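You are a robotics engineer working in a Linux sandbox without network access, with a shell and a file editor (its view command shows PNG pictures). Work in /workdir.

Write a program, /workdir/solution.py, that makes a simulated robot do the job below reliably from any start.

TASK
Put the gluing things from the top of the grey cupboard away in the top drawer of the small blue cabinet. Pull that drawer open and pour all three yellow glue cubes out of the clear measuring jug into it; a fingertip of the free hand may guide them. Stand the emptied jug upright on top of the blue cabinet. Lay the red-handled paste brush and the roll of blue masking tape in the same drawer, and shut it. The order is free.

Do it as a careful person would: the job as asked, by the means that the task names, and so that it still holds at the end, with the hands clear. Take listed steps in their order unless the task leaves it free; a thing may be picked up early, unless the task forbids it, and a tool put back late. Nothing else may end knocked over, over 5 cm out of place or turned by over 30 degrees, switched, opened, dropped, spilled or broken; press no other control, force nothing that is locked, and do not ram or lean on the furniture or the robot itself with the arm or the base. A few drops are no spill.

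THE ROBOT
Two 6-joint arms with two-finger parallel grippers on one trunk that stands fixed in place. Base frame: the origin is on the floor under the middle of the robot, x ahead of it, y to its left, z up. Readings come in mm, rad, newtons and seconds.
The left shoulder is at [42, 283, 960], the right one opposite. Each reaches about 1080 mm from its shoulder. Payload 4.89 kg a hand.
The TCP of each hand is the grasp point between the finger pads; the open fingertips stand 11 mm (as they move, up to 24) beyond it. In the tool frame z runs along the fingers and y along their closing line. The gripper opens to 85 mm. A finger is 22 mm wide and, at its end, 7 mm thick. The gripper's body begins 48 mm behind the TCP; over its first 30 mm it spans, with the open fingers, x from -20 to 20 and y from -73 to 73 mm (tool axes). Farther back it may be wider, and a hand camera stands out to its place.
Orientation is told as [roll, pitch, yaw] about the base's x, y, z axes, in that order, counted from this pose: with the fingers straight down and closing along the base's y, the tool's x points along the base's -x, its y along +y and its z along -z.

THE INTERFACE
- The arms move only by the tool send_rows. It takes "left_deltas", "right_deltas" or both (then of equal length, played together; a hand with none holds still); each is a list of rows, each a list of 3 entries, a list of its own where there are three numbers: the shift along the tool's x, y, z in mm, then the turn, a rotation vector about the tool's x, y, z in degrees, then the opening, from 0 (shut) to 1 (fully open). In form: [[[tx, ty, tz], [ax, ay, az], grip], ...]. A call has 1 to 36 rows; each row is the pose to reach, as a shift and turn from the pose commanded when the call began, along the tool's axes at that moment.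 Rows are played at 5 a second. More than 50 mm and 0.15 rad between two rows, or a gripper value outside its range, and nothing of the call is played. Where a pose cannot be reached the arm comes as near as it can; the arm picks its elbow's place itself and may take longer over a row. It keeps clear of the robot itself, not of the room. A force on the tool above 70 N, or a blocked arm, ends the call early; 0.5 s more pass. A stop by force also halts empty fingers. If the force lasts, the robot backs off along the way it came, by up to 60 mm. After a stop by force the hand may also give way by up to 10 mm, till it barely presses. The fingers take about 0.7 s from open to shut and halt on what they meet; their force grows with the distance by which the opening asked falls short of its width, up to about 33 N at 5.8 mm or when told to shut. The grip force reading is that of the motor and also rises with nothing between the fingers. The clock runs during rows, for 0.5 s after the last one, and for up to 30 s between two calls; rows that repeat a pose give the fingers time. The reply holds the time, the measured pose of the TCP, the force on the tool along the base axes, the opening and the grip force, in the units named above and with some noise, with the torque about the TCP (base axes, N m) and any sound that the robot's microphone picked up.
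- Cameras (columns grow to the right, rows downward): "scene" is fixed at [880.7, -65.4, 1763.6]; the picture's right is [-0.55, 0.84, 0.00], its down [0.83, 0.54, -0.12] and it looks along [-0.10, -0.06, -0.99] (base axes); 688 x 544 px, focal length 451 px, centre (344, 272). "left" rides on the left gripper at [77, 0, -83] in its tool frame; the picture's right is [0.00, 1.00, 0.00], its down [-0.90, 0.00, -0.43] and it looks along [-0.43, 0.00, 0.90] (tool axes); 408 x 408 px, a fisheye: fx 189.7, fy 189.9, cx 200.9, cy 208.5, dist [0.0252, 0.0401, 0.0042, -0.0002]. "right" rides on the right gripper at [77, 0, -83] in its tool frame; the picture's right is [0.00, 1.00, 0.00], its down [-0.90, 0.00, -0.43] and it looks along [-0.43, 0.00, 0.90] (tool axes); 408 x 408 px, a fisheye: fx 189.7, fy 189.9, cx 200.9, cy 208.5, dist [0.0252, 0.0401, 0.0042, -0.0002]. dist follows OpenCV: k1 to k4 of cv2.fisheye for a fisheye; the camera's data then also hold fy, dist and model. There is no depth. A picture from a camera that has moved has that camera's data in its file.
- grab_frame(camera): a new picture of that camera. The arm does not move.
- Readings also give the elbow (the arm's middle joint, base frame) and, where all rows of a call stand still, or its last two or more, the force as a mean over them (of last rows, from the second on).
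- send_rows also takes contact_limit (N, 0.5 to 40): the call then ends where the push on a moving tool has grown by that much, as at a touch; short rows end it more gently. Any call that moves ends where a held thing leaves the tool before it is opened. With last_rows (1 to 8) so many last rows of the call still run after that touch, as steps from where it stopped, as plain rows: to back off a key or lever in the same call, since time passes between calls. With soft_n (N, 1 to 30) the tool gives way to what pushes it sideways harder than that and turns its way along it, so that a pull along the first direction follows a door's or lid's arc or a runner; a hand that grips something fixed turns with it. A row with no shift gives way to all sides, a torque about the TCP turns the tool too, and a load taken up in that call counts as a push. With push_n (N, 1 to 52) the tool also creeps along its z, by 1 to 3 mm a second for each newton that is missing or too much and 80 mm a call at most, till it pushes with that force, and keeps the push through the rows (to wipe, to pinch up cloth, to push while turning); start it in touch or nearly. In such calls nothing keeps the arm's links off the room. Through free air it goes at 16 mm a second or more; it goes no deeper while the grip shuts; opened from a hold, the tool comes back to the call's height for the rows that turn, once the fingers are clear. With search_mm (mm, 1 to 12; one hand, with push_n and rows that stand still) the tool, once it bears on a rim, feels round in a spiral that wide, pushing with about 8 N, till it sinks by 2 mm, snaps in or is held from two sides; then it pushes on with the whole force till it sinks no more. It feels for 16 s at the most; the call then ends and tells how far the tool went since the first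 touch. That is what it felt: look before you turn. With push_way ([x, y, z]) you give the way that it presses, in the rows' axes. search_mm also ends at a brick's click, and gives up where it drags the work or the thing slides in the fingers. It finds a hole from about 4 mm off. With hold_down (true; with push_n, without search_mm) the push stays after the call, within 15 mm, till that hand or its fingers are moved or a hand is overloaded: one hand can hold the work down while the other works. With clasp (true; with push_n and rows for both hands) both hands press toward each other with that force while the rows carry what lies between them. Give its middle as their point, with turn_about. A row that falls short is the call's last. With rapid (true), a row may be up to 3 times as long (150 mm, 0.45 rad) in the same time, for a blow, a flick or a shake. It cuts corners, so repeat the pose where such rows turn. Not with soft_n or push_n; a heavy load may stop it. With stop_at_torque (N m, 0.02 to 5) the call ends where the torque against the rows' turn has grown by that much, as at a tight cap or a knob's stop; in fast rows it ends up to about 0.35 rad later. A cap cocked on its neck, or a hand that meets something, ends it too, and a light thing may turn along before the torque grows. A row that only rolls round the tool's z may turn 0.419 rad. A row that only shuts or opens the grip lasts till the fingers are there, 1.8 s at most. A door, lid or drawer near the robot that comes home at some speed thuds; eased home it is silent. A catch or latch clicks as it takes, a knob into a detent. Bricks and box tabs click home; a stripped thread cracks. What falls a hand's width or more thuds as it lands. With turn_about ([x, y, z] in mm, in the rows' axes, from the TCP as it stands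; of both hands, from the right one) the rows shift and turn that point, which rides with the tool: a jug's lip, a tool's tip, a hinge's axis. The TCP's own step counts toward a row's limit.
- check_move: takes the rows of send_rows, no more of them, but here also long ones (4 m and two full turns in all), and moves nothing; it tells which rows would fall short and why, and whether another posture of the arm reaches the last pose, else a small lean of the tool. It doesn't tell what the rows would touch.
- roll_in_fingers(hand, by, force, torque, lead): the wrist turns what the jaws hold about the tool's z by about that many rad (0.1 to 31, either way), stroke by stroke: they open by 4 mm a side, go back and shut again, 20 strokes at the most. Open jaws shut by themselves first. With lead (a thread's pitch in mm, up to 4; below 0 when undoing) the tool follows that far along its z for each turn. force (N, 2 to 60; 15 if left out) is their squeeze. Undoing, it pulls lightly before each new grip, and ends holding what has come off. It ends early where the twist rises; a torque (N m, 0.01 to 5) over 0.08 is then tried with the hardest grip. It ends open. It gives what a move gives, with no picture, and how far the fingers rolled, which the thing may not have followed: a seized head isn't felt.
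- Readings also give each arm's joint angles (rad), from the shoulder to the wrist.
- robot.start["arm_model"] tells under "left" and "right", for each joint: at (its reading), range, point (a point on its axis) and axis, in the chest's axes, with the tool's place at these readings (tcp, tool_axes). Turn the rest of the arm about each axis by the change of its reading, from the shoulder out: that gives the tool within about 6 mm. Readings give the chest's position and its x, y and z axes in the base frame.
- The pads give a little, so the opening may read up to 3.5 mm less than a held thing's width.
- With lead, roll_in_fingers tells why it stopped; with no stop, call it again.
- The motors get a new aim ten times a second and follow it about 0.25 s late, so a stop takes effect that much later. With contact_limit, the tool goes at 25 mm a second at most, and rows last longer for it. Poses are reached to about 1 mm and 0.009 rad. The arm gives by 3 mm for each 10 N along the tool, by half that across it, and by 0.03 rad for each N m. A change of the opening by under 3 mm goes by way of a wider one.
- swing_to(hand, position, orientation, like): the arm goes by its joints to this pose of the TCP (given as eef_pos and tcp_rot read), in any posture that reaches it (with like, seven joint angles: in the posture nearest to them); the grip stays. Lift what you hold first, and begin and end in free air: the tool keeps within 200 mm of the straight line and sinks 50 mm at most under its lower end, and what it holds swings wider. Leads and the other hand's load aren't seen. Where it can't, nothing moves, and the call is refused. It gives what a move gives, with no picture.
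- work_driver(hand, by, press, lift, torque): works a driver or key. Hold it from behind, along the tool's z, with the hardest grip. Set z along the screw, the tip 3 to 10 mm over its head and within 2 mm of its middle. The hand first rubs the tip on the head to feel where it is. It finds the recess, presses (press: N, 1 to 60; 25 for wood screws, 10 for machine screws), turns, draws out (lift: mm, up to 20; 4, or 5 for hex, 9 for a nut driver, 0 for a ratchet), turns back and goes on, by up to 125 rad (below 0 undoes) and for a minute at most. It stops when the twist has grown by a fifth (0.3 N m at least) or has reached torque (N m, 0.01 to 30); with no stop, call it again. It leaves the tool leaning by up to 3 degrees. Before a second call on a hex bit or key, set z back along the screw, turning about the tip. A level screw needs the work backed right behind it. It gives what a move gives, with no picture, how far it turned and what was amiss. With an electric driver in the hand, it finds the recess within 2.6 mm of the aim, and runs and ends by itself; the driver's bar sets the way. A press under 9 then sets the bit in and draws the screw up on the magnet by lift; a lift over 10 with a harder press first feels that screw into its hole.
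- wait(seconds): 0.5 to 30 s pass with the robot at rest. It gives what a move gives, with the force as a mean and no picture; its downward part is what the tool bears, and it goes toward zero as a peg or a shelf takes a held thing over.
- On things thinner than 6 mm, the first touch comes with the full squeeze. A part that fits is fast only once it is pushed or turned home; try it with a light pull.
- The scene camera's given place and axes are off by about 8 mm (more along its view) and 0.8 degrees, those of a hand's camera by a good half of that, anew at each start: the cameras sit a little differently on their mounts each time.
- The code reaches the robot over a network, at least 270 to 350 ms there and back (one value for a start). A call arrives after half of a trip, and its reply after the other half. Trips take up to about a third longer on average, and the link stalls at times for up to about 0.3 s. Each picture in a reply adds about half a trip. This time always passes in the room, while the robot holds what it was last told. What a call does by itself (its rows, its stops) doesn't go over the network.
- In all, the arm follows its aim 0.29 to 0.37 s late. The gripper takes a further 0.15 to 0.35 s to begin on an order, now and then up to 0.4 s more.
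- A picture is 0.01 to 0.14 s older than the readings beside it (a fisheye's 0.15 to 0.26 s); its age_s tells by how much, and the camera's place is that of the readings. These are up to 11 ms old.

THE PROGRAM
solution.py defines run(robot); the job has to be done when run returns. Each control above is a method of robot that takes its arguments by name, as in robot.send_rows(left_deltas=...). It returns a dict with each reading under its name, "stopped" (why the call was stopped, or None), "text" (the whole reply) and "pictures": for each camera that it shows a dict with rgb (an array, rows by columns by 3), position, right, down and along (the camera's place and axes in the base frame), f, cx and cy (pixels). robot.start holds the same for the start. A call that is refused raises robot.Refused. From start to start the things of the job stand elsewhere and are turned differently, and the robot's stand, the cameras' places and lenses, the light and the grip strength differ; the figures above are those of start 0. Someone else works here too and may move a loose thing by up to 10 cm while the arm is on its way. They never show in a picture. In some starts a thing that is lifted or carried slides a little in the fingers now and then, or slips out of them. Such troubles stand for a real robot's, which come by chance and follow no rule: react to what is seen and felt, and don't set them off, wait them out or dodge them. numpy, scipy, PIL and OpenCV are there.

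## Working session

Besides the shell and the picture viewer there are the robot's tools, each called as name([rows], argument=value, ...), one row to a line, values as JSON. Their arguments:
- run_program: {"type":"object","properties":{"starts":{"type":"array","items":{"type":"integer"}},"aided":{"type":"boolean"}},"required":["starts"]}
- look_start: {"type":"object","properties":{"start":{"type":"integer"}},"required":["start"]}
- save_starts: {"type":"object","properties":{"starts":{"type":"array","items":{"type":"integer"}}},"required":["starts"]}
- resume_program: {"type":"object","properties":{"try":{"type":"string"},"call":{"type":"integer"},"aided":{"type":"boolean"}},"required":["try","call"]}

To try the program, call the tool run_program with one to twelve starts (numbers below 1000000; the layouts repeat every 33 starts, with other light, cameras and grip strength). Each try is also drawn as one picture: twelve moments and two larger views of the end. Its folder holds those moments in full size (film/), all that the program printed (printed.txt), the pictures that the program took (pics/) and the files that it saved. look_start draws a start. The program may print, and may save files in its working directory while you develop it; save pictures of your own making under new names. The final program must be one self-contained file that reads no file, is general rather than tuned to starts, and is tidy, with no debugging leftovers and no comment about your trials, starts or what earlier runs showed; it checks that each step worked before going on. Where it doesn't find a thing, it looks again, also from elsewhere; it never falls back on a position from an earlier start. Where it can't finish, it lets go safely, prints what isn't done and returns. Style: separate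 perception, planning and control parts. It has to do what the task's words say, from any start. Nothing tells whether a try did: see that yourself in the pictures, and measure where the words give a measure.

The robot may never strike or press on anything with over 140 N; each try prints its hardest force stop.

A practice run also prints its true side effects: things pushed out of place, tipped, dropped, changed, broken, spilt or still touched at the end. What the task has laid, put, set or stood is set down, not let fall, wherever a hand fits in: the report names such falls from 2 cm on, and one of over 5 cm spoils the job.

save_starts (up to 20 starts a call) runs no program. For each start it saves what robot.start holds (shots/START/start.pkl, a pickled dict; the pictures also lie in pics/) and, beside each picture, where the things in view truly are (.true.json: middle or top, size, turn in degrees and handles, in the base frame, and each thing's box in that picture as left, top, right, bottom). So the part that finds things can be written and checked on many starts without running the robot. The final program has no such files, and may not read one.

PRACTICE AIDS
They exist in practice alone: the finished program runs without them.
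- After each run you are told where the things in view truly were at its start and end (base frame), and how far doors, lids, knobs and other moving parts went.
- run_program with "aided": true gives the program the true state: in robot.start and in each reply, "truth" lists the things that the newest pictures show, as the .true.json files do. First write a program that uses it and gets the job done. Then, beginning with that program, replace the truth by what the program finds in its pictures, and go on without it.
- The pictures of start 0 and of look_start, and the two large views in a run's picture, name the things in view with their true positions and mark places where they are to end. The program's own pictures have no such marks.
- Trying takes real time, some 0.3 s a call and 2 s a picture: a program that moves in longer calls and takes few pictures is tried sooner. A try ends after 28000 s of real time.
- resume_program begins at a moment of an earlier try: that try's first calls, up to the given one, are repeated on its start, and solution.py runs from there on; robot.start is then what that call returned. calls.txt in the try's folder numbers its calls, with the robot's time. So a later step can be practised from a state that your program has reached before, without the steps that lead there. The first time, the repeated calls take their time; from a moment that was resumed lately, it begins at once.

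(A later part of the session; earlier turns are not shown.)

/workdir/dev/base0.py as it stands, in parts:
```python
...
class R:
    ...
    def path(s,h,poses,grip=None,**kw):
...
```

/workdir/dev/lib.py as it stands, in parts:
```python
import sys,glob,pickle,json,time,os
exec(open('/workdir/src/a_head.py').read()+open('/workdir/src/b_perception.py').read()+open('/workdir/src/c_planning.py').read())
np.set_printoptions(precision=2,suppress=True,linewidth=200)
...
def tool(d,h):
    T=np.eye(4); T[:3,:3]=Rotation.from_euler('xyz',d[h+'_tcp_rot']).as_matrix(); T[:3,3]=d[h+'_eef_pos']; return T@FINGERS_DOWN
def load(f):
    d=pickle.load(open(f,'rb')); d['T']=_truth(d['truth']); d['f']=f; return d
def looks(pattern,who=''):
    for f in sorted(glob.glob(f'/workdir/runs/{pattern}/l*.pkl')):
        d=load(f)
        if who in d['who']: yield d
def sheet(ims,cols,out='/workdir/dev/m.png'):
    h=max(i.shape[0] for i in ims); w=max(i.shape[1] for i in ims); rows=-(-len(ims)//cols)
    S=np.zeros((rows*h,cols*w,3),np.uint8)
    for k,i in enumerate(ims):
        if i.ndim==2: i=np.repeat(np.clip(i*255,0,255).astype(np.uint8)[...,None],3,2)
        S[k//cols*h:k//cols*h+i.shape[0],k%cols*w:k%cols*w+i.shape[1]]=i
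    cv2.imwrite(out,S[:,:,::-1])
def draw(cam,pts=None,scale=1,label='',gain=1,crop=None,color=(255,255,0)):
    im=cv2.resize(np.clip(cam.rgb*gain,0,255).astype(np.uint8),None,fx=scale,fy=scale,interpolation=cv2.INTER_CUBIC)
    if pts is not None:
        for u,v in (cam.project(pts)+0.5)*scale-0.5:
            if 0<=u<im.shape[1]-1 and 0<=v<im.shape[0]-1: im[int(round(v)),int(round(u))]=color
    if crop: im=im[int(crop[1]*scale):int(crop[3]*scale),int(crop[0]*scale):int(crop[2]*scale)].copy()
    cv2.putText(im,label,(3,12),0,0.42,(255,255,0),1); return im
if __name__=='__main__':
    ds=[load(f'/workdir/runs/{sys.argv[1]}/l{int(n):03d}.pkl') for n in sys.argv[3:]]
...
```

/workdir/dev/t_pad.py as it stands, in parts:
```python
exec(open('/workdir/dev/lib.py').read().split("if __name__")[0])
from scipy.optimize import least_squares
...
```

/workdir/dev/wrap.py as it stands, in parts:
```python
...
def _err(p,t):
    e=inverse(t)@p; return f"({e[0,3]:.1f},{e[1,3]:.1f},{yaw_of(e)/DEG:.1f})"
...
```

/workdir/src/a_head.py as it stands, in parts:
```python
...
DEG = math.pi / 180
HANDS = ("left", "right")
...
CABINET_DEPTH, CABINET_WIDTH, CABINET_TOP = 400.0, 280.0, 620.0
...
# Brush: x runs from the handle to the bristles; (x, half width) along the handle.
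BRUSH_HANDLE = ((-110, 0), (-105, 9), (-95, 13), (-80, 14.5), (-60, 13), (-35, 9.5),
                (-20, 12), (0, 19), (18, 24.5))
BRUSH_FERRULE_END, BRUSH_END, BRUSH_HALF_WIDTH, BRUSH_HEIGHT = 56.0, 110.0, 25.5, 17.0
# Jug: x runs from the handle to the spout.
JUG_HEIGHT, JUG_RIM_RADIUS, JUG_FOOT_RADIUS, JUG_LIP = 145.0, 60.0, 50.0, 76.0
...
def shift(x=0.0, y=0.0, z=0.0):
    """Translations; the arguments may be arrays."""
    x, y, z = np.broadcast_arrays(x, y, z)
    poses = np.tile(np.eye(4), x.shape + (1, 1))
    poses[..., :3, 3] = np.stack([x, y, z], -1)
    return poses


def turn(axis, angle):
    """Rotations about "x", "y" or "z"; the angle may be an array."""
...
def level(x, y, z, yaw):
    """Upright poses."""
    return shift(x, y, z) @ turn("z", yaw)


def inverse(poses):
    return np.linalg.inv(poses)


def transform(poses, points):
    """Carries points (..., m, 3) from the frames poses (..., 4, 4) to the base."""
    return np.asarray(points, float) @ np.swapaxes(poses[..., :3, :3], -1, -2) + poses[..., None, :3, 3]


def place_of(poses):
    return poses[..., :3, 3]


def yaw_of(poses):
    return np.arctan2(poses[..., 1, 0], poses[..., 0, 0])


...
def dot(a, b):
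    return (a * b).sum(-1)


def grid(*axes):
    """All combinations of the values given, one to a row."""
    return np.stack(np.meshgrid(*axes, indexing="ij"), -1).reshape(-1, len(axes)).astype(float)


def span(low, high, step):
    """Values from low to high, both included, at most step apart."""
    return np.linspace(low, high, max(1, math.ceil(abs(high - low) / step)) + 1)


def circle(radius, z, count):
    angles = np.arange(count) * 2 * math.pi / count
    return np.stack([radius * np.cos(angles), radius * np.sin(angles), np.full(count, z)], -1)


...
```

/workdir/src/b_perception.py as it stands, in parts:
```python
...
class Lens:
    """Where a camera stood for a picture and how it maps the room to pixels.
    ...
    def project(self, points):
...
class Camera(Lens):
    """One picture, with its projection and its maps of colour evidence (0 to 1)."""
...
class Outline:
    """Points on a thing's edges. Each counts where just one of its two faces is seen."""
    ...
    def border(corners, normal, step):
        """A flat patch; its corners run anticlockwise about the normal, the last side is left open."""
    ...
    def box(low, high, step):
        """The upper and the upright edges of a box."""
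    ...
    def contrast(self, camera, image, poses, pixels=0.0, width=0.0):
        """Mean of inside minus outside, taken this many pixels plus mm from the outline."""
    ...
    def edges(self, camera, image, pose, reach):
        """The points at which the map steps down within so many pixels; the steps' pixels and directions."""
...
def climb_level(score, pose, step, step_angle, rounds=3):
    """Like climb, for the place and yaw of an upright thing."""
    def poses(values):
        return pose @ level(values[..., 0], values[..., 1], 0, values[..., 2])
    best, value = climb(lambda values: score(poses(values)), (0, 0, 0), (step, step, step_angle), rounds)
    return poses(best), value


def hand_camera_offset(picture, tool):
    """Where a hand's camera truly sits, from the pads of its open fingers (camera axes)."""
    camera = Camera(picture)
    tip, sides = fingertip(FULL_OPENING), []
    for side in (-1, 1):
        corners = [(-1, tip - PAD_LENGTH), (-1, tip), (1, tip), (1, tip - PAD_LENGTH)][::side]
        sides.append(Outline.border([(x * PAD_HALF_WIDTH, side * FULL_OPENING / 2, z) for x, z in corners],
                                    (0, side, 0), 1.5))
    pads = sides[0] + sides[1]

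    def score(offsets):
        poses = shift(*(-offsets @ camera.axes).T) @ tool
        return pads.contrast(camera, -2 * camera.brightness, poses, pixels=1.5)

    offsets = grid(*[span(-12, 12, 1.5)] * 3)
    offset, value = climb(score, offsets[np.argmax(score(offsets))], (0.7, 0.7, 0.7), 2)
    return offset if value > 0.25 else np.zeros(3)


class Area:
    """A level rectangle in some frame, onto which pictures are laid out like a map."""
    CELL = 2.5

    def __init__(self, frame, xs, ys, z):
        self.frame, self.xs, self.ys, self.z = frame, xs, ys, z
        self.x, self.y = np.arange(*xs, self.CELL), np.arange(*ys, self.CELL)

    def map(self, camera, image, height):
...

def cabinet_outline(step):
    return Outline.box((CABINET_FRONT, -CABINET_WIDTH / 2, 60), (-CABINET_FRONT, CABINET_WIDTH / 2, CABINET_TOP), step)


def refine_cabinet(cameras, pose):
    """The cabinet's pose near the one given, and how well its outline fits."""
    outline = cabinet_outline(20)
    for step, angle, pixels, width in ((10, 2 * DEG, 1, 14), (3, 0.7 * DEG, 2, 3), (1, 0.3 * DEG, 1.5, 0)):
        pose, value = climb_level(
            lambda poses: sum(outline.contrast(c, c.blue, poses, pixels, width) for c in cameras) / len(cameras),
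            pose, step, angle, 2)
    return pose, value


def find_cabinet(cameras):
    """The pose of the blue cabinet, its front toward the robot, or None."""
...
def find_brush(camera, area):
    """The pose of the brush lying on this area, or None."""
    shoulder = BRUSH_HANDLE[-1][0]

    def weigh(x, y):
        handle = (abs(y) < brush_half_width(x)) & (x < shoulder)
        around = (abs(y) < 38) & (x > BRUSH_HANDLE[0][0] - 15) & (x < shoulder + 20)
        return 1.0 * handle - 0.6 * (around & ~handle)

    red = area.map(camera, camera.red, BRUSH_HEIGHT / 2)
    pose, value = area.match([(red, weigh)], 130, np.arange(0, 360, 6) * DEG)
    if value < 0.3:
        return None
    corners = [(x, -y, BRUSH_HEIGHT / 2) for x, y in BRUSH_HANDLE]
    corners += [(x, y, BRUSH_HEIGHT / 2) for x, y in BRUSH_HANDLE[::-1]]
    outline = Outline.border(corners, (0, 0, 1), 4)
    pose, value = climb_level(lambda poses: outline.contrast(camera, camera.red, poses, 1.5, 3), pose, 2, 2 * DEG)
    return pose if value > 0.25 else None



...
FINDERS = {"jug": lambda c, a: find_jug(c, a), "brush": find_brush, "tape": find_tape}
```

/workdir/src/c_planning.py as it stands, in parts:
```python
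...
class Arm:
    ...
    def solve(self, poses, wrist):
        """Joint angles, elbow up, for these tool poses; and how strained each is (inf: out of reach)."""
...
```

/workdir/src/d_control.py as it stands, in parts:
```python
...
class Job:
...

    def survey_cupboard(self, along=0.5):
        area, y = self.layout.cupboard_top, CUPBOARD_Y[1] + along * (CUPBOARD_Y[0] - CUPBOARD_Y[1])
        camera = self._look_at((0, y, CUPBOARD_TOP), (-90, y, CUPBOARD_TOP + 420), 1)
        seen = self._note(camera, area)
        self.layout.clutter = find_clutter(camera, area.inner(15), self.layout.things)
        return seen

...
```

```bash
cd /workdir; python3 - <<'E'
p='src/b_perception.py'; s=open(p).read()
a=s.index('def hand_camera_offset'); b=s.index('class Area:')
s=s[:a]+'''def robust_fit(residuals, values, spreads):
    """The values that best cancel the residuals (in units of their noise), each drawn toward 0 by its spread."""
    for softness in (8, 4, 2, 1, 1):
        misses = residuals(values)
        slopes = np.array([residuals(values + 0.01 * step) - misses for step in np.diag(spreads)]) / 0.01
        weighted = slopes / (1 + (misses / softness) ** 2)
        values = values - spreads * np.linalg.solve(weighted @ slopes.T + np.eye(len(values)),
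                                                    weighted @ misses + values / spreads)
    return values


def pad_outline():
    """The long sides and the tips of the dark pads of an open hand, in the tool frame."""
    parts = []
    for side in (-1, 1):
        def corner(x, z):
            return 11.75 * x, side * (43.45 + 0.25 * x), 11.4 - z

        corners = [corner(-1, 28), corner(-1, 2), corner(-0.75, 0), corner(0.75, 0), corner(1, 2), corner(1, 28)]
        parts += [Outline.border(corners[k:k + 2][::side], (0, side, 0), 2) for k in (0, 2, 4)]
    return sum(parts[1:], parts[0])


def cabinet_outline(step, bottom=60.0):
    x, y = CABINET_DEPTH / 2 - 0.7, CABINET_WIDTH / 2 - 0.7
    return Outline.box((-x, -y, bottom), (x, y, CABINET_TOP - 0.3), step)


@dataclass
class Sighting:
    """Edges found in one picture: points of the cabinet, or of the hand if its pose is given, and their pixels."""
    camera: str
    picture: dict
    tool: np.ndarray
    points: np.ndarray
    pixels: np.ndarray
    normals: np.ndarray


class Calibration:
    """Fits the cameras' mounts and the cabinet's pose to the edges of the pads and of the cabinet seen so far."""
    CAMERAS = ("scene", *HANDS)
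    SPREADS = np.array([[6, 6, 12, 0.009, 0.009, 0.009], *[[3, 3, 6, 0.005, 0.005, 0.005]] * 2,
                        [30, 30, 1, 0.002, 0.002, 0.1]])
    PIXEL_NOISE = 0.4

    def __init__(self):
        self.values = np.zeros(self.SPREADS.shape)
        self.first_guess = np.eye(4)
        self.sightings = []

    @property
    def cabinet(self):
        x, y, _, _, _, yaw = self.values[-1]
        return self.first_guess @ level(x, y, 0, yaw)

    def camera(self, name, picture):
        return Camera(picture, self.values[self.CAMERAS.index(name)])

    def add_pads(self, hand, picture, tool):
        """Takes in a picture that shows the hand's open fingers."""
        camera, pads = Camera(picture), pad_outline()
        offsets = grid(span(-14, 14, 2), span(-14, 14, 2), span(-24, 24, 3))
        scores = pads.contrast(camera, camera.darkness, shift(*(-offsets @ camera.axes).T) @ tool, pixels=2)
        if scores.max() > 0.15:
            self.values[self.CAMERAS.index(hand), :3] = offsets[np.argmax(scores)]
            camera = self.camera(hand, picture)
            self._add(Sighting(hand, picture, tool, *pads.edges(camera, camera.darkness, tool, 3)))

    def add_cabinet(self, name, picture):
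        """Takes in a picture that may show the cabinet."""
        outline = cabinet_outline(15, 300)
        for reach in (7, 3):
            camera = self.camera(name, picture)
            image = np.where(camera.clear > 0, camera.blueness, np.nan)
            if not self._add(Sighting(name, picture, None, *outline.edges(camera, image, self.cabinet, reach))):
                return
            if reach > 3:
                self.sightings.pop()

    def _add(self, sighting):
        if len(sighting.points) < 12:
            return False
        self.sightings.append(sighting)
        self.values = robust_fit(self._misses, self.values.ravel(), self.SPREADS.ravel()).reshape(self.SPREADS.shape)
        return True

    def _misses(self, values):
        *mounts, (x, y, z, roll, pitch, yaw) = values.reshape(self.SPREADS.shape)
        cabinet = (self.first_guess @ level(x, y, CABINET_TOP + z, yaw) @ turn("y", pitch) @ turn("x", roll)
                   @ shift(0, 0, -CABINET_TOP))
        misses = []
        for seen in self.sightings:
            lens = Lens(seen.picture, mounts[self.CAMERAS.index(seen.camera)])
            pixels = lens.project(transform(cabinet if seen.tool is None else seen.tool, seen.points))
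            misses.append(dot(pixels - seen.pixels, seen.normals))
        return np.concatenate(misses) / self.PIXEL_NOISE


'''+s[b:]
a=s.index('def cabinet_outline(step):'); b=s.index('def refine_cabinet')
s=s[:a]+s[b:]
open(p,'w').write(s)
E
cat >> dev/lib.py <<'E'
def replay(run,verbose=False):
    """yields (look, camera, calibration) with the calibration as it would be then"""
    L=list(looks(run)); cal=Calibration(); cab=[d['T']['cab'] for d in L if 'cab' in d['T']][0]
    for d in L[1:3]: cal.add_pads(d['cam'],d['pic'],tool(d['last'],d['cam']))
    cal.first_guess=find_cabinet([cal.camera(d['cam'],d['pic']) for d in L[:3]])
    for d in L:
        t=time.time()
        if 'track' not in d['who'] and 'hand' not in d['who']:
            n=len(cal.sightings); cal.add_cabinet(d['cam'],d['pic'])
            if verbose and len(cal.sightings)>n: print('  ',d['f'][-8:-4],d['cam'],len(cal.sightings[-1].points),_err(cal.cabinet,cab),f'{time.time()-t:.1f}s',end=';')
        yield d,cal.camera(d['cam'],d['pic']),cal
E
python3 - <<'E'
s=open('/workdir/dev/lib.py').read()
a=s.index("if __name__"); b=s.index("def replay")
open('/workdir/dev/lib.py','w').write(s[:a]+s[b:]+s[a:b])
E
cat > dev/t_cal.py <<'E'
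exec(open('/workdir/dev/lib.py').read().split("if __name__")[0])
for r in sys.argv[1:]:
    print(r); out=[]
    for d,c,cal in replay(r,True):
        T=d['T']
        if 'cupboard' in d['who'] or 'drawer' in d['who'] or 'track' in d['who']:
            for n in('tape','brush'):
                if n in T:
                    p=FINDERS[n](c,Area(T[n]@turn('z',-yaw_of(T[n])),(-130,130),(-130,130),0))
                    if p is not None: e=place_of(p-T[n]); out.append(f"{d['who'][5:16]}:{n[0]}({e[0]:.1f},{e[1]:.1f})")
    print('\n  ',cal.values[:,:3].ravel(),cal.values[:,3:].ravel()/DEG); print('  ',' '.join(out))
E
python3 dev/t_cal.py 008_start0 010_start{1,2,3,4,9,15}
```

```text
008_start0
   l001 scene 88 (-0.7,0.3,-0.4) 0.3s;   l002 left 66 (-2.1,-2.0,-0.3) 0.3s;   l003 right 27 (-1.2,-1.2,-0.3) 0.3s;   l007 left 117 (1.6,-3.7,-0.3) 0.4s;   l017 left 103 (0.4,-2.5,0.1) 0.4s;   l027 left 66 (-0.0,-2.1,0.2) 0.4s;   l029 left 100 (-0.1,-2.1,0.2) 0.6s;   l039 left 75 (-0.1,-2.3,0.1) 0.5s;   l046 right 18 (-0.1,-2.3,0.1) 0.5s;   l074 left 88 (0.0,-2.4,0.1) 0.4s;   l077 left 72 (0.1,-2.4,0.0) 0.4s;   l082 right 18 (0.1,-2.4,0.0) 0.4s;   l099 right 80 (0.3,-2.4,0.0) 0.6s;   l102 right 16 (0.3,-2.3,0.0) 0.4s;   l110 right 16 (0.3,-2.3,0.0) 0.6s;   l125 right 63 (0.3,-2.3,0.0) 0.9s;   l153 right 113 (0.5,-2.3,-0.0) 0.8s;
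   [-0.67  2.7  -7.86  0.95  4.4   1.7   2.27 -1.38  2.37 -0.08  0.26  0.54] [ 0.21 -0.07 -0.38 -0.41 -0.01 -0.1   0.2  -0.65  0.19 -0.19  0.1   0.09]
   survey_cupb:t(0.7,-1.8) survey_cupb:b(7.5,0.4) _track<_tak:t(3.5,-1.3) _track<_tak:b(9.7,0.1) _track<_tak:t(2.5,-1.3) _track<_tak:b(8.1,0.9) survey_cupb:t(1.2,-1.8) survey_cupb:b(7.3,0.5) _track<_tak:t(0.5,-2.0) _track<_tak:b(4.5,-0.1) _track<_tak:b(4.2,-0.9) survey_draw:b(6.9,-2.9) survey_cupb:t(1.3,-1.3) _track<_tak:t(1.8,-1.2) _track<_tak:t(7.5,-12.5) survey_cupb:t(1.8,-1.3) _track<_tak:t(2.0,-1.2) _track<_tak:t(2.0,-1.2) survey_draw:t(1.9,-1.3) survey_draw:b(7.3,-3.6)
010_start1
   l001 scene 78 (1.8,9.2,1.0) 0.2s;   l002 left 63 (-0.4,2.9,0.5) 0.2s;   l003 right 35 (0.1,2.6,0.3) 0.2s;   l006 left 78 (-1.5,1.8,0.2) 0.2s;   l020 left 80 (-1.3,1.9,0.3) 0.3s;   l030 right 55 (-1.3,1.5,0.2) 0.3s;   l059 left 90 (-1.5,1.2,0.1) 0.3s;   l061 left 59 (-1.6,0.4,-0.1) 0.3s;   l066 right 55 (-1.6,0.4,-0.1) 0.4s;   l079 right 36 (-1.6,0.4,-0.1) 0.5s;   l095 right 63 (-1.6,0.4,-0.1) 0.4s;   l098 right 55 (-1.6,0.4,-0.1) 0.4s;   l114 right 83 (-1.7,0.3,-0.0) 0.8s;   l138 left 71 (-1.6,0.3,-0.1) 0.9s;
   [ -1.88  -4.53 -10.4    4.26  -1.    -5.82   2.84   0.91  -2.02  -6.31   0.75   0.02] [ 0.63  0.56  0.92  0.22 -0.07  0.43 -0.06  0.03 -0.24 -0.1   0.01 -0.55]
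   survey_draw:b(119.7,-41.4) survey_cupb:t(-0.7,-0.7) survey_cupb:b(5.3,0.5) _track<_tak:t(-0.7,-0.7) _track<_tak:b(8.0,3.6) _track<_tak:t(1.0,0.0) _track<_tak:b(7.1,3.2) survey_cupb:t(-1.2,-0.7) survey_cupb:b(5.5,0.0) _track<_tak:t(1.7,1.2) _track<_tak:b(8.7,1.2) _track<_tak:t(-0.5,-2.3) _track<_tak:b(10.5,1.5) survey_cupb:t(-0.7,-0.7) survey_cupb:b(7.3,0.3) _track<_tak:t(1.6,-0.2) _track<_tak:b(8.9,2.0) _track<_tak:b(10.3,1.7) survey_draw:b(6.0,-1.6) survey_cupb:t(-1.3,-1.8) survey_cupb:b(1.1,-3.4) _track<_tak:t(-0.7,-1.2) _track<_tak:b(-3.0,-0.9) _track<_tak:t(-0.5,-0.7) _track<_tak:b(-2.1,-2.3) survey_draw:t(-0.2,0.0) survey_draw:b(5.1,-2.0)
010_start2
   l001 scene 77 (2.3,12.1,0.1) 0.3s;   l002 left 62 (-3.5,-1.3,0.0) 0.3s;   l003 right 26 (-0.2,-1.5,-0.3) 0.3s;   l007 left 79 (-0.7,0.8,0.1) 0.4s;   l021 left 77 (-0.7,0.7,0.2) 0.3s;   l061 left 92 (-1.2,0.4,0.1) 0.3s;   l063 left 64 (-1.2,0.4,0.1) 0.3s;   l084 right 61 (-1.2,0.4,0.1) 0.3s;   l104 right 79 (-1.1,0.3,0.1) 0.4s;   l124 left 61 (-1.3,0.3,0.1) 0.4s;
   [-5.85  0.2   6.77 -3.99 -1.35 -3.84  0.72 -1.98 10.   -5.9   3.6   0.39] [ 0.13 -0.59  0.09 -0.32  0.17  0.18  0.05  0.4  -0.31  0.06 -0.02 -0.85]
   survey_cupb:t(3.0,0.0) survey_cupb:b(7.3,-1.7) _track<_tak:t(4.0,0.0) _track<_tak:b(8.7,-2.8) _track<_tak:t(4.8,0.0) _track<_tak:b(6.5,-1.8) survey_cupb:t(3.2,0.5) survey_cupb:b(7.5,-1.7) _track<_tak:t(1.1,1.8) _track<_tak:b(9.3,-0.9) _track<_tak:b(10.4,-1.3)
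010_start3
   l001 scene 69 (-2.9,6.0,-0.9) 0.2s;   l002 left 60 (0.4,-3.7,-0.7) 0.2s;   l003 right 34 (-0.6,-3.6,-0.6) 0.2s;   l007 left 75 (0.3,0.6,-0.1) 0.3s;   l021 left 80 (0.6,1.1,0.0) 0.3s;   l028 right 33 (0.6,1.1,0.0) 0.3s;   l058 left 92 (0.3,1.1,0.0) 0.3s;   l060 left 60 (0.3,1.1,0.0) 0.5s;   l065 right 33 (0.3,1.1,0.0) 0.6s;   l081 right 64 (0.3,1.1,0.0) 0.6s;   l084 right 33 (0.3,1.1,0.0) 0.6s;   l100 right 65 (0.3,1.1,0.0) 0.6s;
   [ 4.38  0.85 11.88 -2.34 -0.8  -6.29 -3.41  1.08 -4.7   1.55  5.95  0.92] [-0.1   0.36 -0.83  0.27  0.34 -0.51 -0.56  0.21 -0.36  0.08  0.03 -1.11]
   survey_cupb:t(0.0,-1.2) survey_cupb:b(-1.4,4.1) _track<_tak:t(2.3,0.2) _track<_tak:b(0.3,3.1) _track<_tak:t(1.7,0.2) _track<_tak:b(0.1,2.5) survey_cupb:t(0.0,-0.7) survey_cupb:b(-1.3,3.4) _track<_tak:t(1.2,1.2) _track<_tak:b(-0.1,4.4) _track<_tak:t(0.0,0.7) _track<_tak:b(-0.5,3.6) survey_draw:b(-1.3,-1.6) survey_cupb:t(1.2,-0.7) survey_cupb:b(-1.7,-0.4) _track<_tak:t(1.2,0.7) _track<_tak:t(1.7,0.5) survey_draw:t(0.7,1.8) survey_draw:b(-1.1,-2.7)
010_start4
   l001 scene 44 (9.1,-9.2,-0.2) 0.2s;   l002 left 64 (-2.4,-2.2,-0.2) 0.2s;   l003 right 33 (-2.1,-2.6,-0.3) 0.2s;   l006 left 75 (0.3,-0.6,0.0) 0.3s;   l020 left 70 (0.4,-0.2,0.1) 0.4s;   l030 right 17 (0.4,-0.3,0.1) 0.4s;   l056 right 17 (0.3,-0.3,0.1) 0.4s;   l059 right 62 (0.2,-0.5,-0.0) 0.5s;   l061 right 92 (0.0,-0.3,-0.0) 0.6s;   l063 right 63 (-0.1,-0.3,-0.0) 0.6s;   l066 right 16 (-0.1,-0.3,-0.0) 0.6s;   l074 right 17 (-0.1,-0.3,-0.0) 0.7s;   l090 right 75 (-0.2,-0.2,-0.0) 0.7s;   l093 right 17 (-0.2,-0.2,-0.0) 0.6s;   l109 right 79 (-0.2,-0.2,-0.1) 0.6s;   l130 left 59 (0.1,-0.1,-0.0) 0.7s;
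   [-4.25  0.09 -9.43 -0.42 -2.03  6.42 -4.    0.58  0.13  4.55  4.04 -0.02] [ 0.42  0.22 -0.32 -0.42  0.48  0.48 -0.24  0.11  0.24 -0.03  0.04  0.25]
   survey_cupb:t(0.7,1.2) survey_cupb:b(-4.5,0.1) _track<_tak:t(2.3,1.3) _track<_tak:b(-1.9,0.0) _track<_tak:t(1.7,1.3) _track<_tak:b(1.0,1.7) survey_cupb:t(1.2,1.2) survey_cupb:b(-3.7,0.2) survey_cupb:t(0.0,0.5) survey_cupb:b(-3.8,-0.9) _track<_tak:t(0.7,0.7) _track<_tak:b(-3.2,0.2) _track<_tak:t(0.7,0.7) _track<_tak:b(-0.9,-0.3) survey_cupb:t(0.0,0.5) survey_cupb:b(-4.5,0.1) _track<_tak:t(0.7,0.7) _track<_tak:b(-3.7,-0.1) _track<_tak:t(0.7,1.2) _track<_tak:b(-3.7,-0.6) survey_draw:b(-3.4,0.7) survey_cupb:t(0.5,1.2) survey_cupb:b(-12.3,3.2) _track<_tak:t(0.5,0.7) _track<_tak:t(0.5,0.5) survey_draw:t(0.7,0.5) survey_draw:b(-5.3,1.1)
010_start9
   l001 scene 90 (-0.3,-16.9,0.2) 0.2s;   l002 left 58 (-1.1,-0.6,0.2) 0.2s;   l003 right 18 (-1.6,1.0,0.4) 0.2s;   l007 right 73 (-1.4,1.9,0.1) 0.3s;   l021 right 70 (-1.0,1.2,-0.1) 0.3s;   l026 right 28 (-1.0,1.1,-0.1) 0.3s;   l042 right 27 (-1.1,1.2,-0.1) 0.4s;   l066 right 92 (-0.5,0.6,-0.0) 0.3s;   l068 right 60 (-0.3,0.6,0.0) 0.4s;   l071 right 28 (-0.4,0.6,0.0) 0.4s;   l083 right 28 (-0.4,0.6,0.0) 0.4s;   l099 right 60 (-0.3,0.6,0.0) 0.5s;   l102 right 28 (-0.3,0.6,0.0) 0.7s;   l118 right 61 (-0.4,0.6,0.0) 0.7s;   l130 right 56 (-0.1,0.5,0.0) 0.5s;
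   [  2.96  10.1  -21.25   0.77   2.33   4.02  -2.    -7.61  14.93  -5.62  -3.37   0.58] [ 1.45  0.48  0.12 -0.55 -0.01  0.13 -0.25 -0.43 -0.13  0.2   0.04 -3.68]
   survey_cupb:t(0.0,1.2) survey_cupb:b(-3.4,-0.0) _track<_tak:t(0.5,0.0) _track<_tak:b(-2.3,0.0) _track<_tak:t(0.0,0.0) survey_cupb:t(0.5,0.7) survey_cupb:b(-3.2,0.4) _track<_tak:t(0.7,-0.5) _track<_tak:b(-3.7,3.4) _track<_tak:t(0.5,0.2) _track<_tak:b(-81.7,43.6) survey_cupb:t(0.5,0.5) survey_cupb:b(-2.3,0.3) _track<_tak:t(0.5,1.2) _track<_tak:b(-3.0,0.6) _track<_tak:t(0.5,0.5) _track<_tak:b(-2.5,1.1) survey_cupb:t(0.5,0.5) survey_cupb:b(-2.5,2.0) _track<_tak:t(0.7,1.7) _track<_tak:b(-1.4,1.4) _track<_tak:t(1.0,1.0) _track<_tak:b(-1.6,1.2)
010_start15
   l001 scene 90 (-11.0,-12.8,-0.3) 0.2s;   l002 left 32 (-3.8,-2.1,-0.0) 0.2s;   l003 right 23 (-1.4,-2.8,-0.2) 0.2s;   l007 left 86 (-0.8,-1.5,-0.1) 0.3s;   l018 left 77 (-0.2,-1.0,0.1) 0.3s;   l023 right 25 (-0.3,-0.8,0.1) 0.3s;   l046 left 92 (-0.3,-0.9,0.1) 0.5s;   l048 left 62 (-0.3,-1.2,0.1) 0.5s;   l053 right 25 (-0.3,-1.2,0.1) 0.6s;   l059 right 25 (-0.3,-1.2,0.1) 0.5s;   l064 right 25 (-0.3,-1.2,0.1) 0.4s;   l069 right 25 (-0.3,-1.2,0.1) 0.5s;   l074 right 25 (-0.3,-1.2,0.1) 0.5s;   l079 right 24 (-0.3,-1.2,0.1) 0.6s;   l084 right 25 (-0.3,-1.2,0.1) 0.6s;   l101 right 57 (-0.1,-0.6,0.1) 0.6s;   l117 left 73 (0.3,-0.7,0.1) 0.8s;
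   [-7.77 -1.29 -5.6   0.91 -1.88  1.77  2.59  1.74 13.18 -4.27  1.85  0.81] [-0.05  0.42 -0.51 -0.21 -0.06 -0.32 -0.17  0.59  0.66  0.03 -0.05 -0.45]
   survey_cupb:t(1.7,0.5) survey_cupb:b(-2.2,-0.6) _track<_tak:t(1.4,-1.2) _track<_tak:b(9.2,-5.5) _track<_tak:t(0.5,0.0) _track<_tak:b(20.6,-17.6) survey_cupb:t(1.2,0.5) survey_cupb:b(-2.5,0.0) _track<_tak:t(1.7,0.7) _track<_tak:b(4.3,0.0) survey_cupb:t(1.7,0.0) survey_cupb:b(-2.5,0.0) _track<_tak:t(1.7,1.2) _track<_tak:b(4.5,0.3) survey_cupb:t(1.3,0.0) survey_cupb:b(-2.2,-0.8) _track<_tak:t(1.9,1.7) _track<_tak:b(4.5,0.3) survey_cupb:t(1.2,0.0) survey_cupb:b(-2.2,-1.1) _track<_tak:t(0.5,0.7) _track<_tak:b(4.3,0.3) survey_cupb:t(1.2,-0.5) survey_cupb:b(-2.5,-1.5) _track<_tak:t(1.7,1.2) _track<_tak:b(4.6,0.0) survey_cupb:t(1.2,0.0) survey_cupb:b(-2.8,-0.3) _track<_tak:t(1.2,0.7) _track<_tak:b(4.8,0.3) survey_cupb:t(1.2,0.0) survey_cupb:b(-2.2,-0.5) _track<_tak:t(0.7,0.0) _track<_tak:b(-1.7,-0.2) _track<_tak:t(1.2,0.5) _track<_tak:b(1.6,0.6) survey_draw:t(0.7,-0.7)
```

```bash
cd /workdir; cat > dev/cache.py <<'E'
exec(open('/workdir/dev/lib.py').read().split("if __name__")[0])
# stores the final calibration with each look of a run
for r in sys.argv[1:]:
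    for d,c,cal in replay(r): pass
    pickle.dump(cal.values,open(f'/workdir/runs/{r}/cal.pk','wb'))
E
python3 dev/cache.py 008_start0 010_start{1,2,3,4,9,15}
python3 - <<'E'
s=open('/workdir/dev/lib.py').read()
s=s.replace("def replay(","""def cam(d):
    if 'mount' in d: return Camera(d['pic'],d['mount'])
    return Camera(d['pic'],pickle.load(open(os.path.dirname(d['f'])+'/cal.pk','rb'))[Calibration.CAMERAS.index(d['cam'])])
def rect(c,pose,xs,ys,z,res=0.5,gain=1,label=''):
    x,y=np.arange(*xs,res),np.arange(*ys,res); P=transform(pose,grid(x,y,[z])).reshape(len(x),len(y),3)
    im=np.clip(cv2.remap(c.rgb,c.project(P).astype(np.float32),None,cv2.INTER_CUBIC)*gain,0,255).astype(np.uint8)
    im=np.ascontiguousarray(im.transpose(1,0,2)[::-1]); cv2.putText(im,label,(3,12),0,0.42,(255,255,0),1); return im
def replay(""")
open('/workdir/dev/lib.py','w').write(s)
E
cat > dev/t_br.py <<'E'
exec(open('/workdir/dev/lib.py').read().split("if __name__")[0])
ims=[]
for d in looks('0[01][08]_*','track'):
    if 'brush' not in d['T']: continue
    c=cam(d); B=d['T']['brush']; v=place_of(inverse(B)@shift(*c.position))
    if np.linalg.norm(v)>260: continue
    im=rect(c,B,(-130,130),(-45,45),8.5,0.4,1.2,f"{d['f'][14:-4]} {v.round()}")
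    for x,y in BRUSH_HANDLE+((56,25),(110,25)):
        for s in(-1,1): cv2.circle(im,(int((x+130)/.4),int((45-s*y)/.4)),2,(0,255,0),-1)
    ims.append(im)
print(len(ims)); sheet(ims[:24],3)
E
python3 dev/t_br.py
```

```text
26
```

View /workdir/dev/m.png

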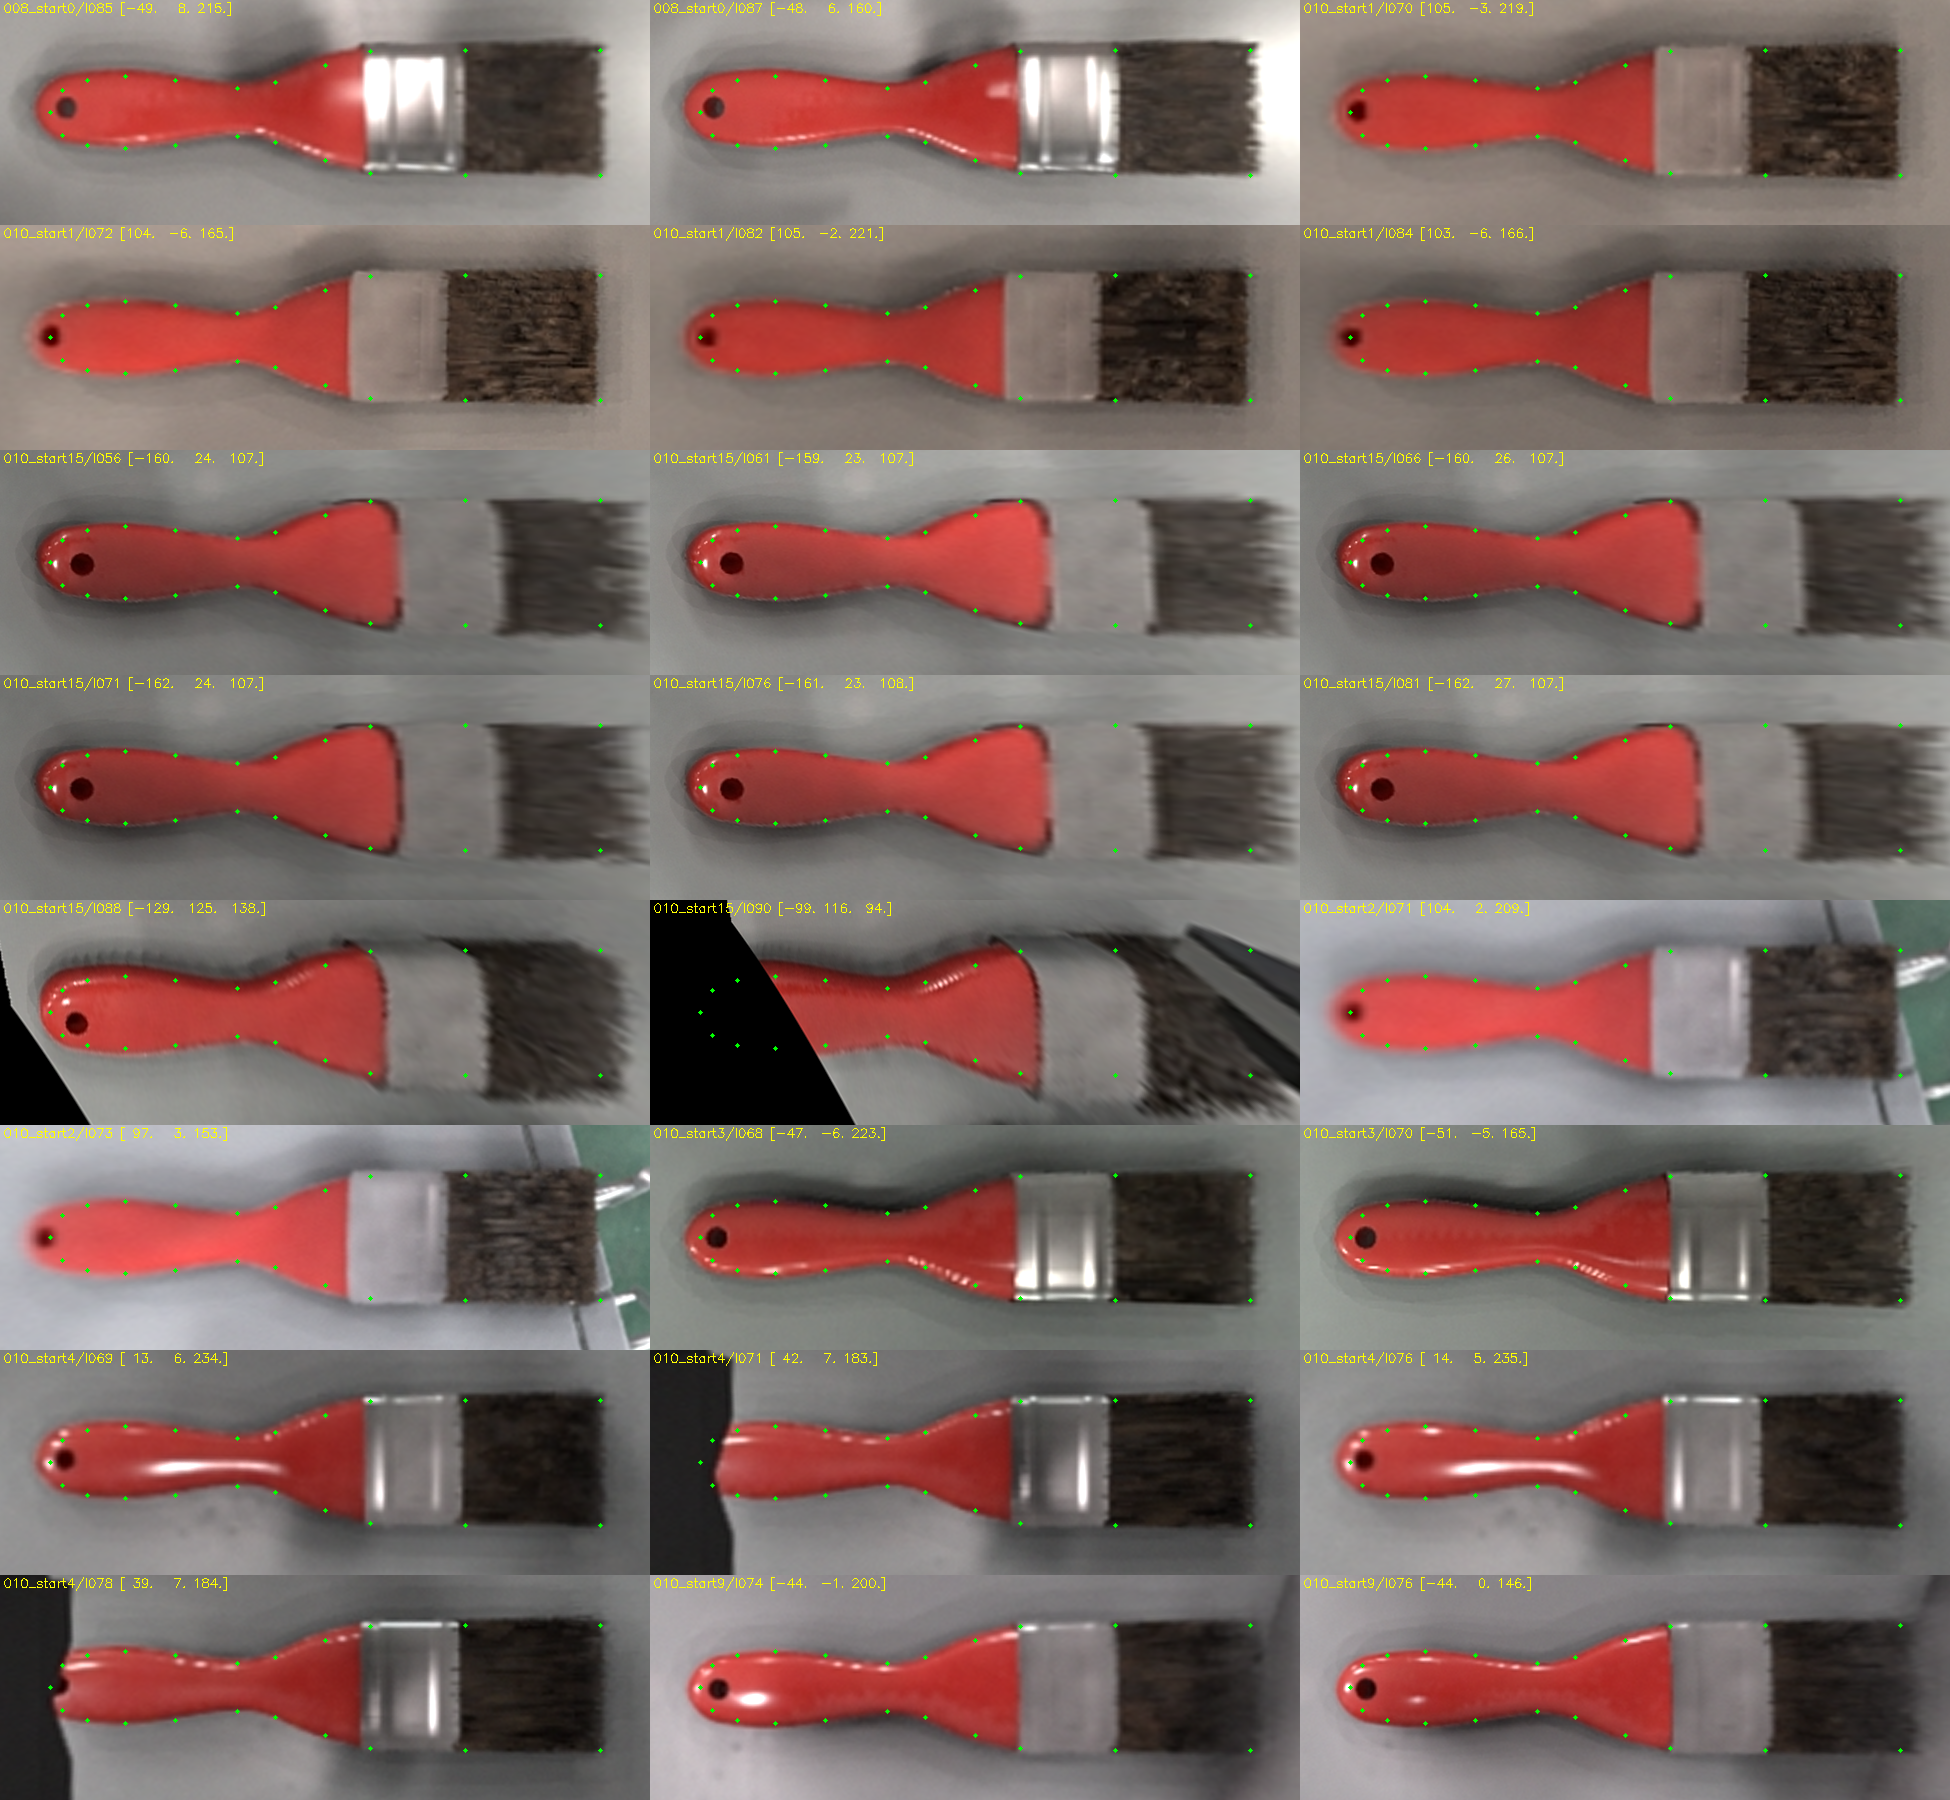

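```bash
cd /workdir; python3 - <<'E'
p='src/a_head.py'; s=open(p).read()
a=s.index('BRUSH_HANDLE ='); b=s.index('# Jug: x runs')
s=s[:a]+'''BRUSH_HANDLE = ((-115, 0), (-111, 8.5), (-100, 13.5), (-83, 15), (-62, 13), (-38, 9.5),
                (-23, 12), (-3, 19.5), (14, 24.5))
BRUSH_END, BRUSH_HALF_WIDTH, BRUSH_HEIGHT = 111.0, 25.5, 17.0
'''+s[b:]
open(p,'w').write(s)
p='src/b_perception.py'; s=open(p).read()
a=s.index('    corners = [(x, -y, BRUSH_HEIGHT / 2) for x, y in BRUSH_HANDLE]'); b=s.index('    pose, value = climb_level(lambda poses: outline.contrast(camera, camera.red')
s=s[:a]+'''    corners = [(x, side * y, BRUSH_HEIGHT / 2) for side in (1, -1) for x, y in BRUSH_HANDLE[::-side]]
    outline = (Outline.border(corners[:len(BRUSH_HANDLE)] + corners[len(BRUSH_HANDLE) + 1:], (0, 0, 1), 4)
               + Outline.border([(shoulder, y, BRUSH_HEIGHT) for y in (-18, 18)], (0, 0, 1), 2))
'''+s[b:]
open(p,'w').write(s)
E
python3 dev/t_cal.py 008_start0 010_start{1,2,4,15} | grep survey_cupb | tr ' ' '\n' | grep ':b' | tr '\n' ' '
cat > dev/t_j.py <<'E'
exec(open('/workdir/dev/lib.py').read().split("if __name__")[0])
ims=[]
for d in looks(sys.argv[1],sys.argv[2]):
    if 'jug' not in d['T']: continue
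    c=cam(d); J=d['T']['jug']; v=place_of(inverse(J)@shift(*c.position))
    if abs(J[2,3]-float(sys.argv[3]))>5 or np.linalg.norm(v)>float(sys.argv[4]): continue
    u=c.project(transform(J,[(-15,0,80)]))[0]; r=190*125/np.linalg.norm(v-(0,0,80)); 
    if not(0<u[0]<408 and 0<u[1]<408): continue
    k=490/(2*r); M=np.array([[k,0,245-k*u[0]],[0,k,245-k*u[1]]])
    im=cv2.warpAffine(c.rgb,M,(490,490),flags=cv2.INTER_CUBIC); m=np.median(im); im=np.clip((im-m)*2+130,0,255).astype(np.uint8)
    cv2.putText(im,f"{d['f'][14:-4]} {v.round()}",(3,12),0,0.45,(255,255,0),1); ims.append(im)
print(len(ims)); sheet(ims[:16],4)
E
python3 dev/t_j.py '0[01][08]_*' survey_cupb 800 700
```

```text
survey_cupb:b(3.0,-0.8) _track<_tak:b(2.1,1.8) _track<_tak:b(1.8,1.6) survey_cupb:b(2.9,-0.4) _track<_tak:b(4.5,-1.9) _track<_tak:b(-0.5,-3.0) survey_draw:b(1.2,-1.5) survey_draw:b(1.7,-2.2) survey_draw:b(118.7,-39.4) survey_cupb:b(0.8,-0.5) _track<_tak:b(-0.3,5.9) _track<_tak:b(-1.2,5.6) survey_cupb:b(1.2,0.6) _track<_tak:b(2.5,0.6) _track<_tak:b(3.0,0.3) survey_cupb:b(1.2,-0.5) _track<_tak:b(2.8,0.3) _track<_tak:b(2.5,0.0) survey_draw:b(0.5,-1.1) survey_cupb:b(-0.8,-4.7) _track<_tak:b(-3.7,-1.6) _track<_tak:b(-4.6,-2.2) survey_draw:b(-0.2,-1.0) survey_cupb:b(3.7,-0.3) _track<_tak:b(1.5,2.3) _track<_tak:b(1.2,3.0) survey_cupb:b(3.7,-0.3) _track<_tak:b(2.0,-0.1) _track<_tak:b(2.4,-0.0) survey_cupb:b(-1.3,0.7) _track<_tak:b(-2.8,3.8) _track<_tak:b(1.6,2.8) survey_cupb:b(-1.1,0.9) survey_cupb:b(-1.9,0.7) _track<_tak:b(1.6,-0.3) _track<_tak:b(4.0,0.6) survey_cupb:b(-1.6,1.0) _track<_tak:b(1.1,-0.2) _track<_tak:b(0.5,-1.1) survey_draw:b(-0.9,-0.2) survey_cupb:b(-6.6,-0.2) survey_draw:b(-1.6,0.2) survey_cupb:b(0.8,-0.6) _track<_tak:b(6.8,-3.3) _track<_tak:b(27.8,-20.7) survey_cupb:b(1.3,0.1) _track<_tak:b(-3.4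,-0.8) survey_cupb:b(1.3,-0.8) _track<_tak:b(-3.4,0.3) survey_cupb:b(0.7,-0.4) _track<_tak:b(-2.3,-0.3) survey_cupb:b(0.5,-1.1) _track<_tak:b(-3.7,-0.8) survey_cupb:b(0.2,-1.7) _track<_tak:b(-3.7,-0.3) survey_cupb:b(0.2,-1.1) _track<_tak:b(-3.7,0.8) survey_cupb:b(1.6,-0.3) _track<_tak:b(0.7,0.4) _track<_tak:b(6.8,0.1) 8
```

View /workdir/dev/m.png

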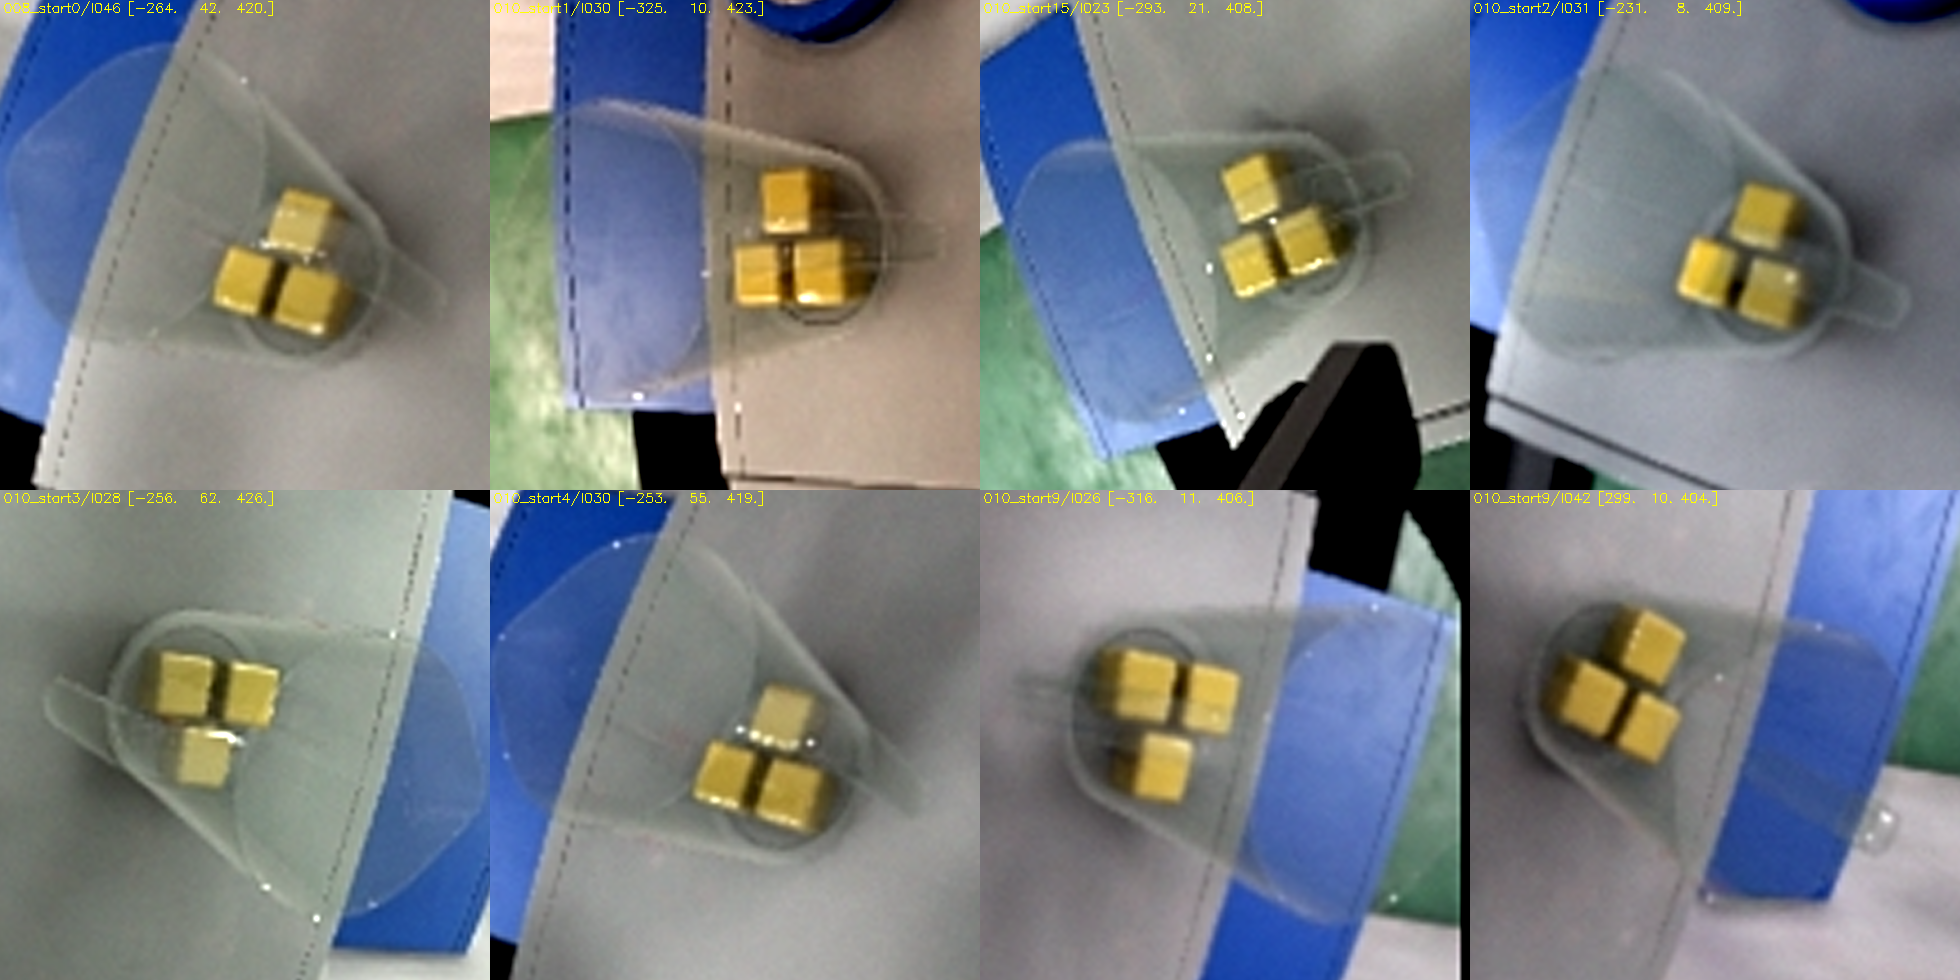

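```bash
cd /workdir; cat > dev/t_j2.py <<'E'
exec(open('/workdir/dev/lib.py').read().split("if __name__")[0])
ims=[]
for d in looks(sys.argv[1],'track'):
    if 'jug' not in d['T']: continue
    c=cam(d); J=d['T']['jug']; v=place_of(inverse(J)@shift(*c.position))
    if abs(J[2,3]-800)>5 or np.linalg.norm(v)>360: continue
    ims.append(draw(c,None,1.2,f"{d['f'][14:-4]} {v.round()}",1.3))
print(len(ims)); sheet(ims[:16],4)
E
python3 dev/t_j2.py '0[01][08]_*'
```

```text
16
```

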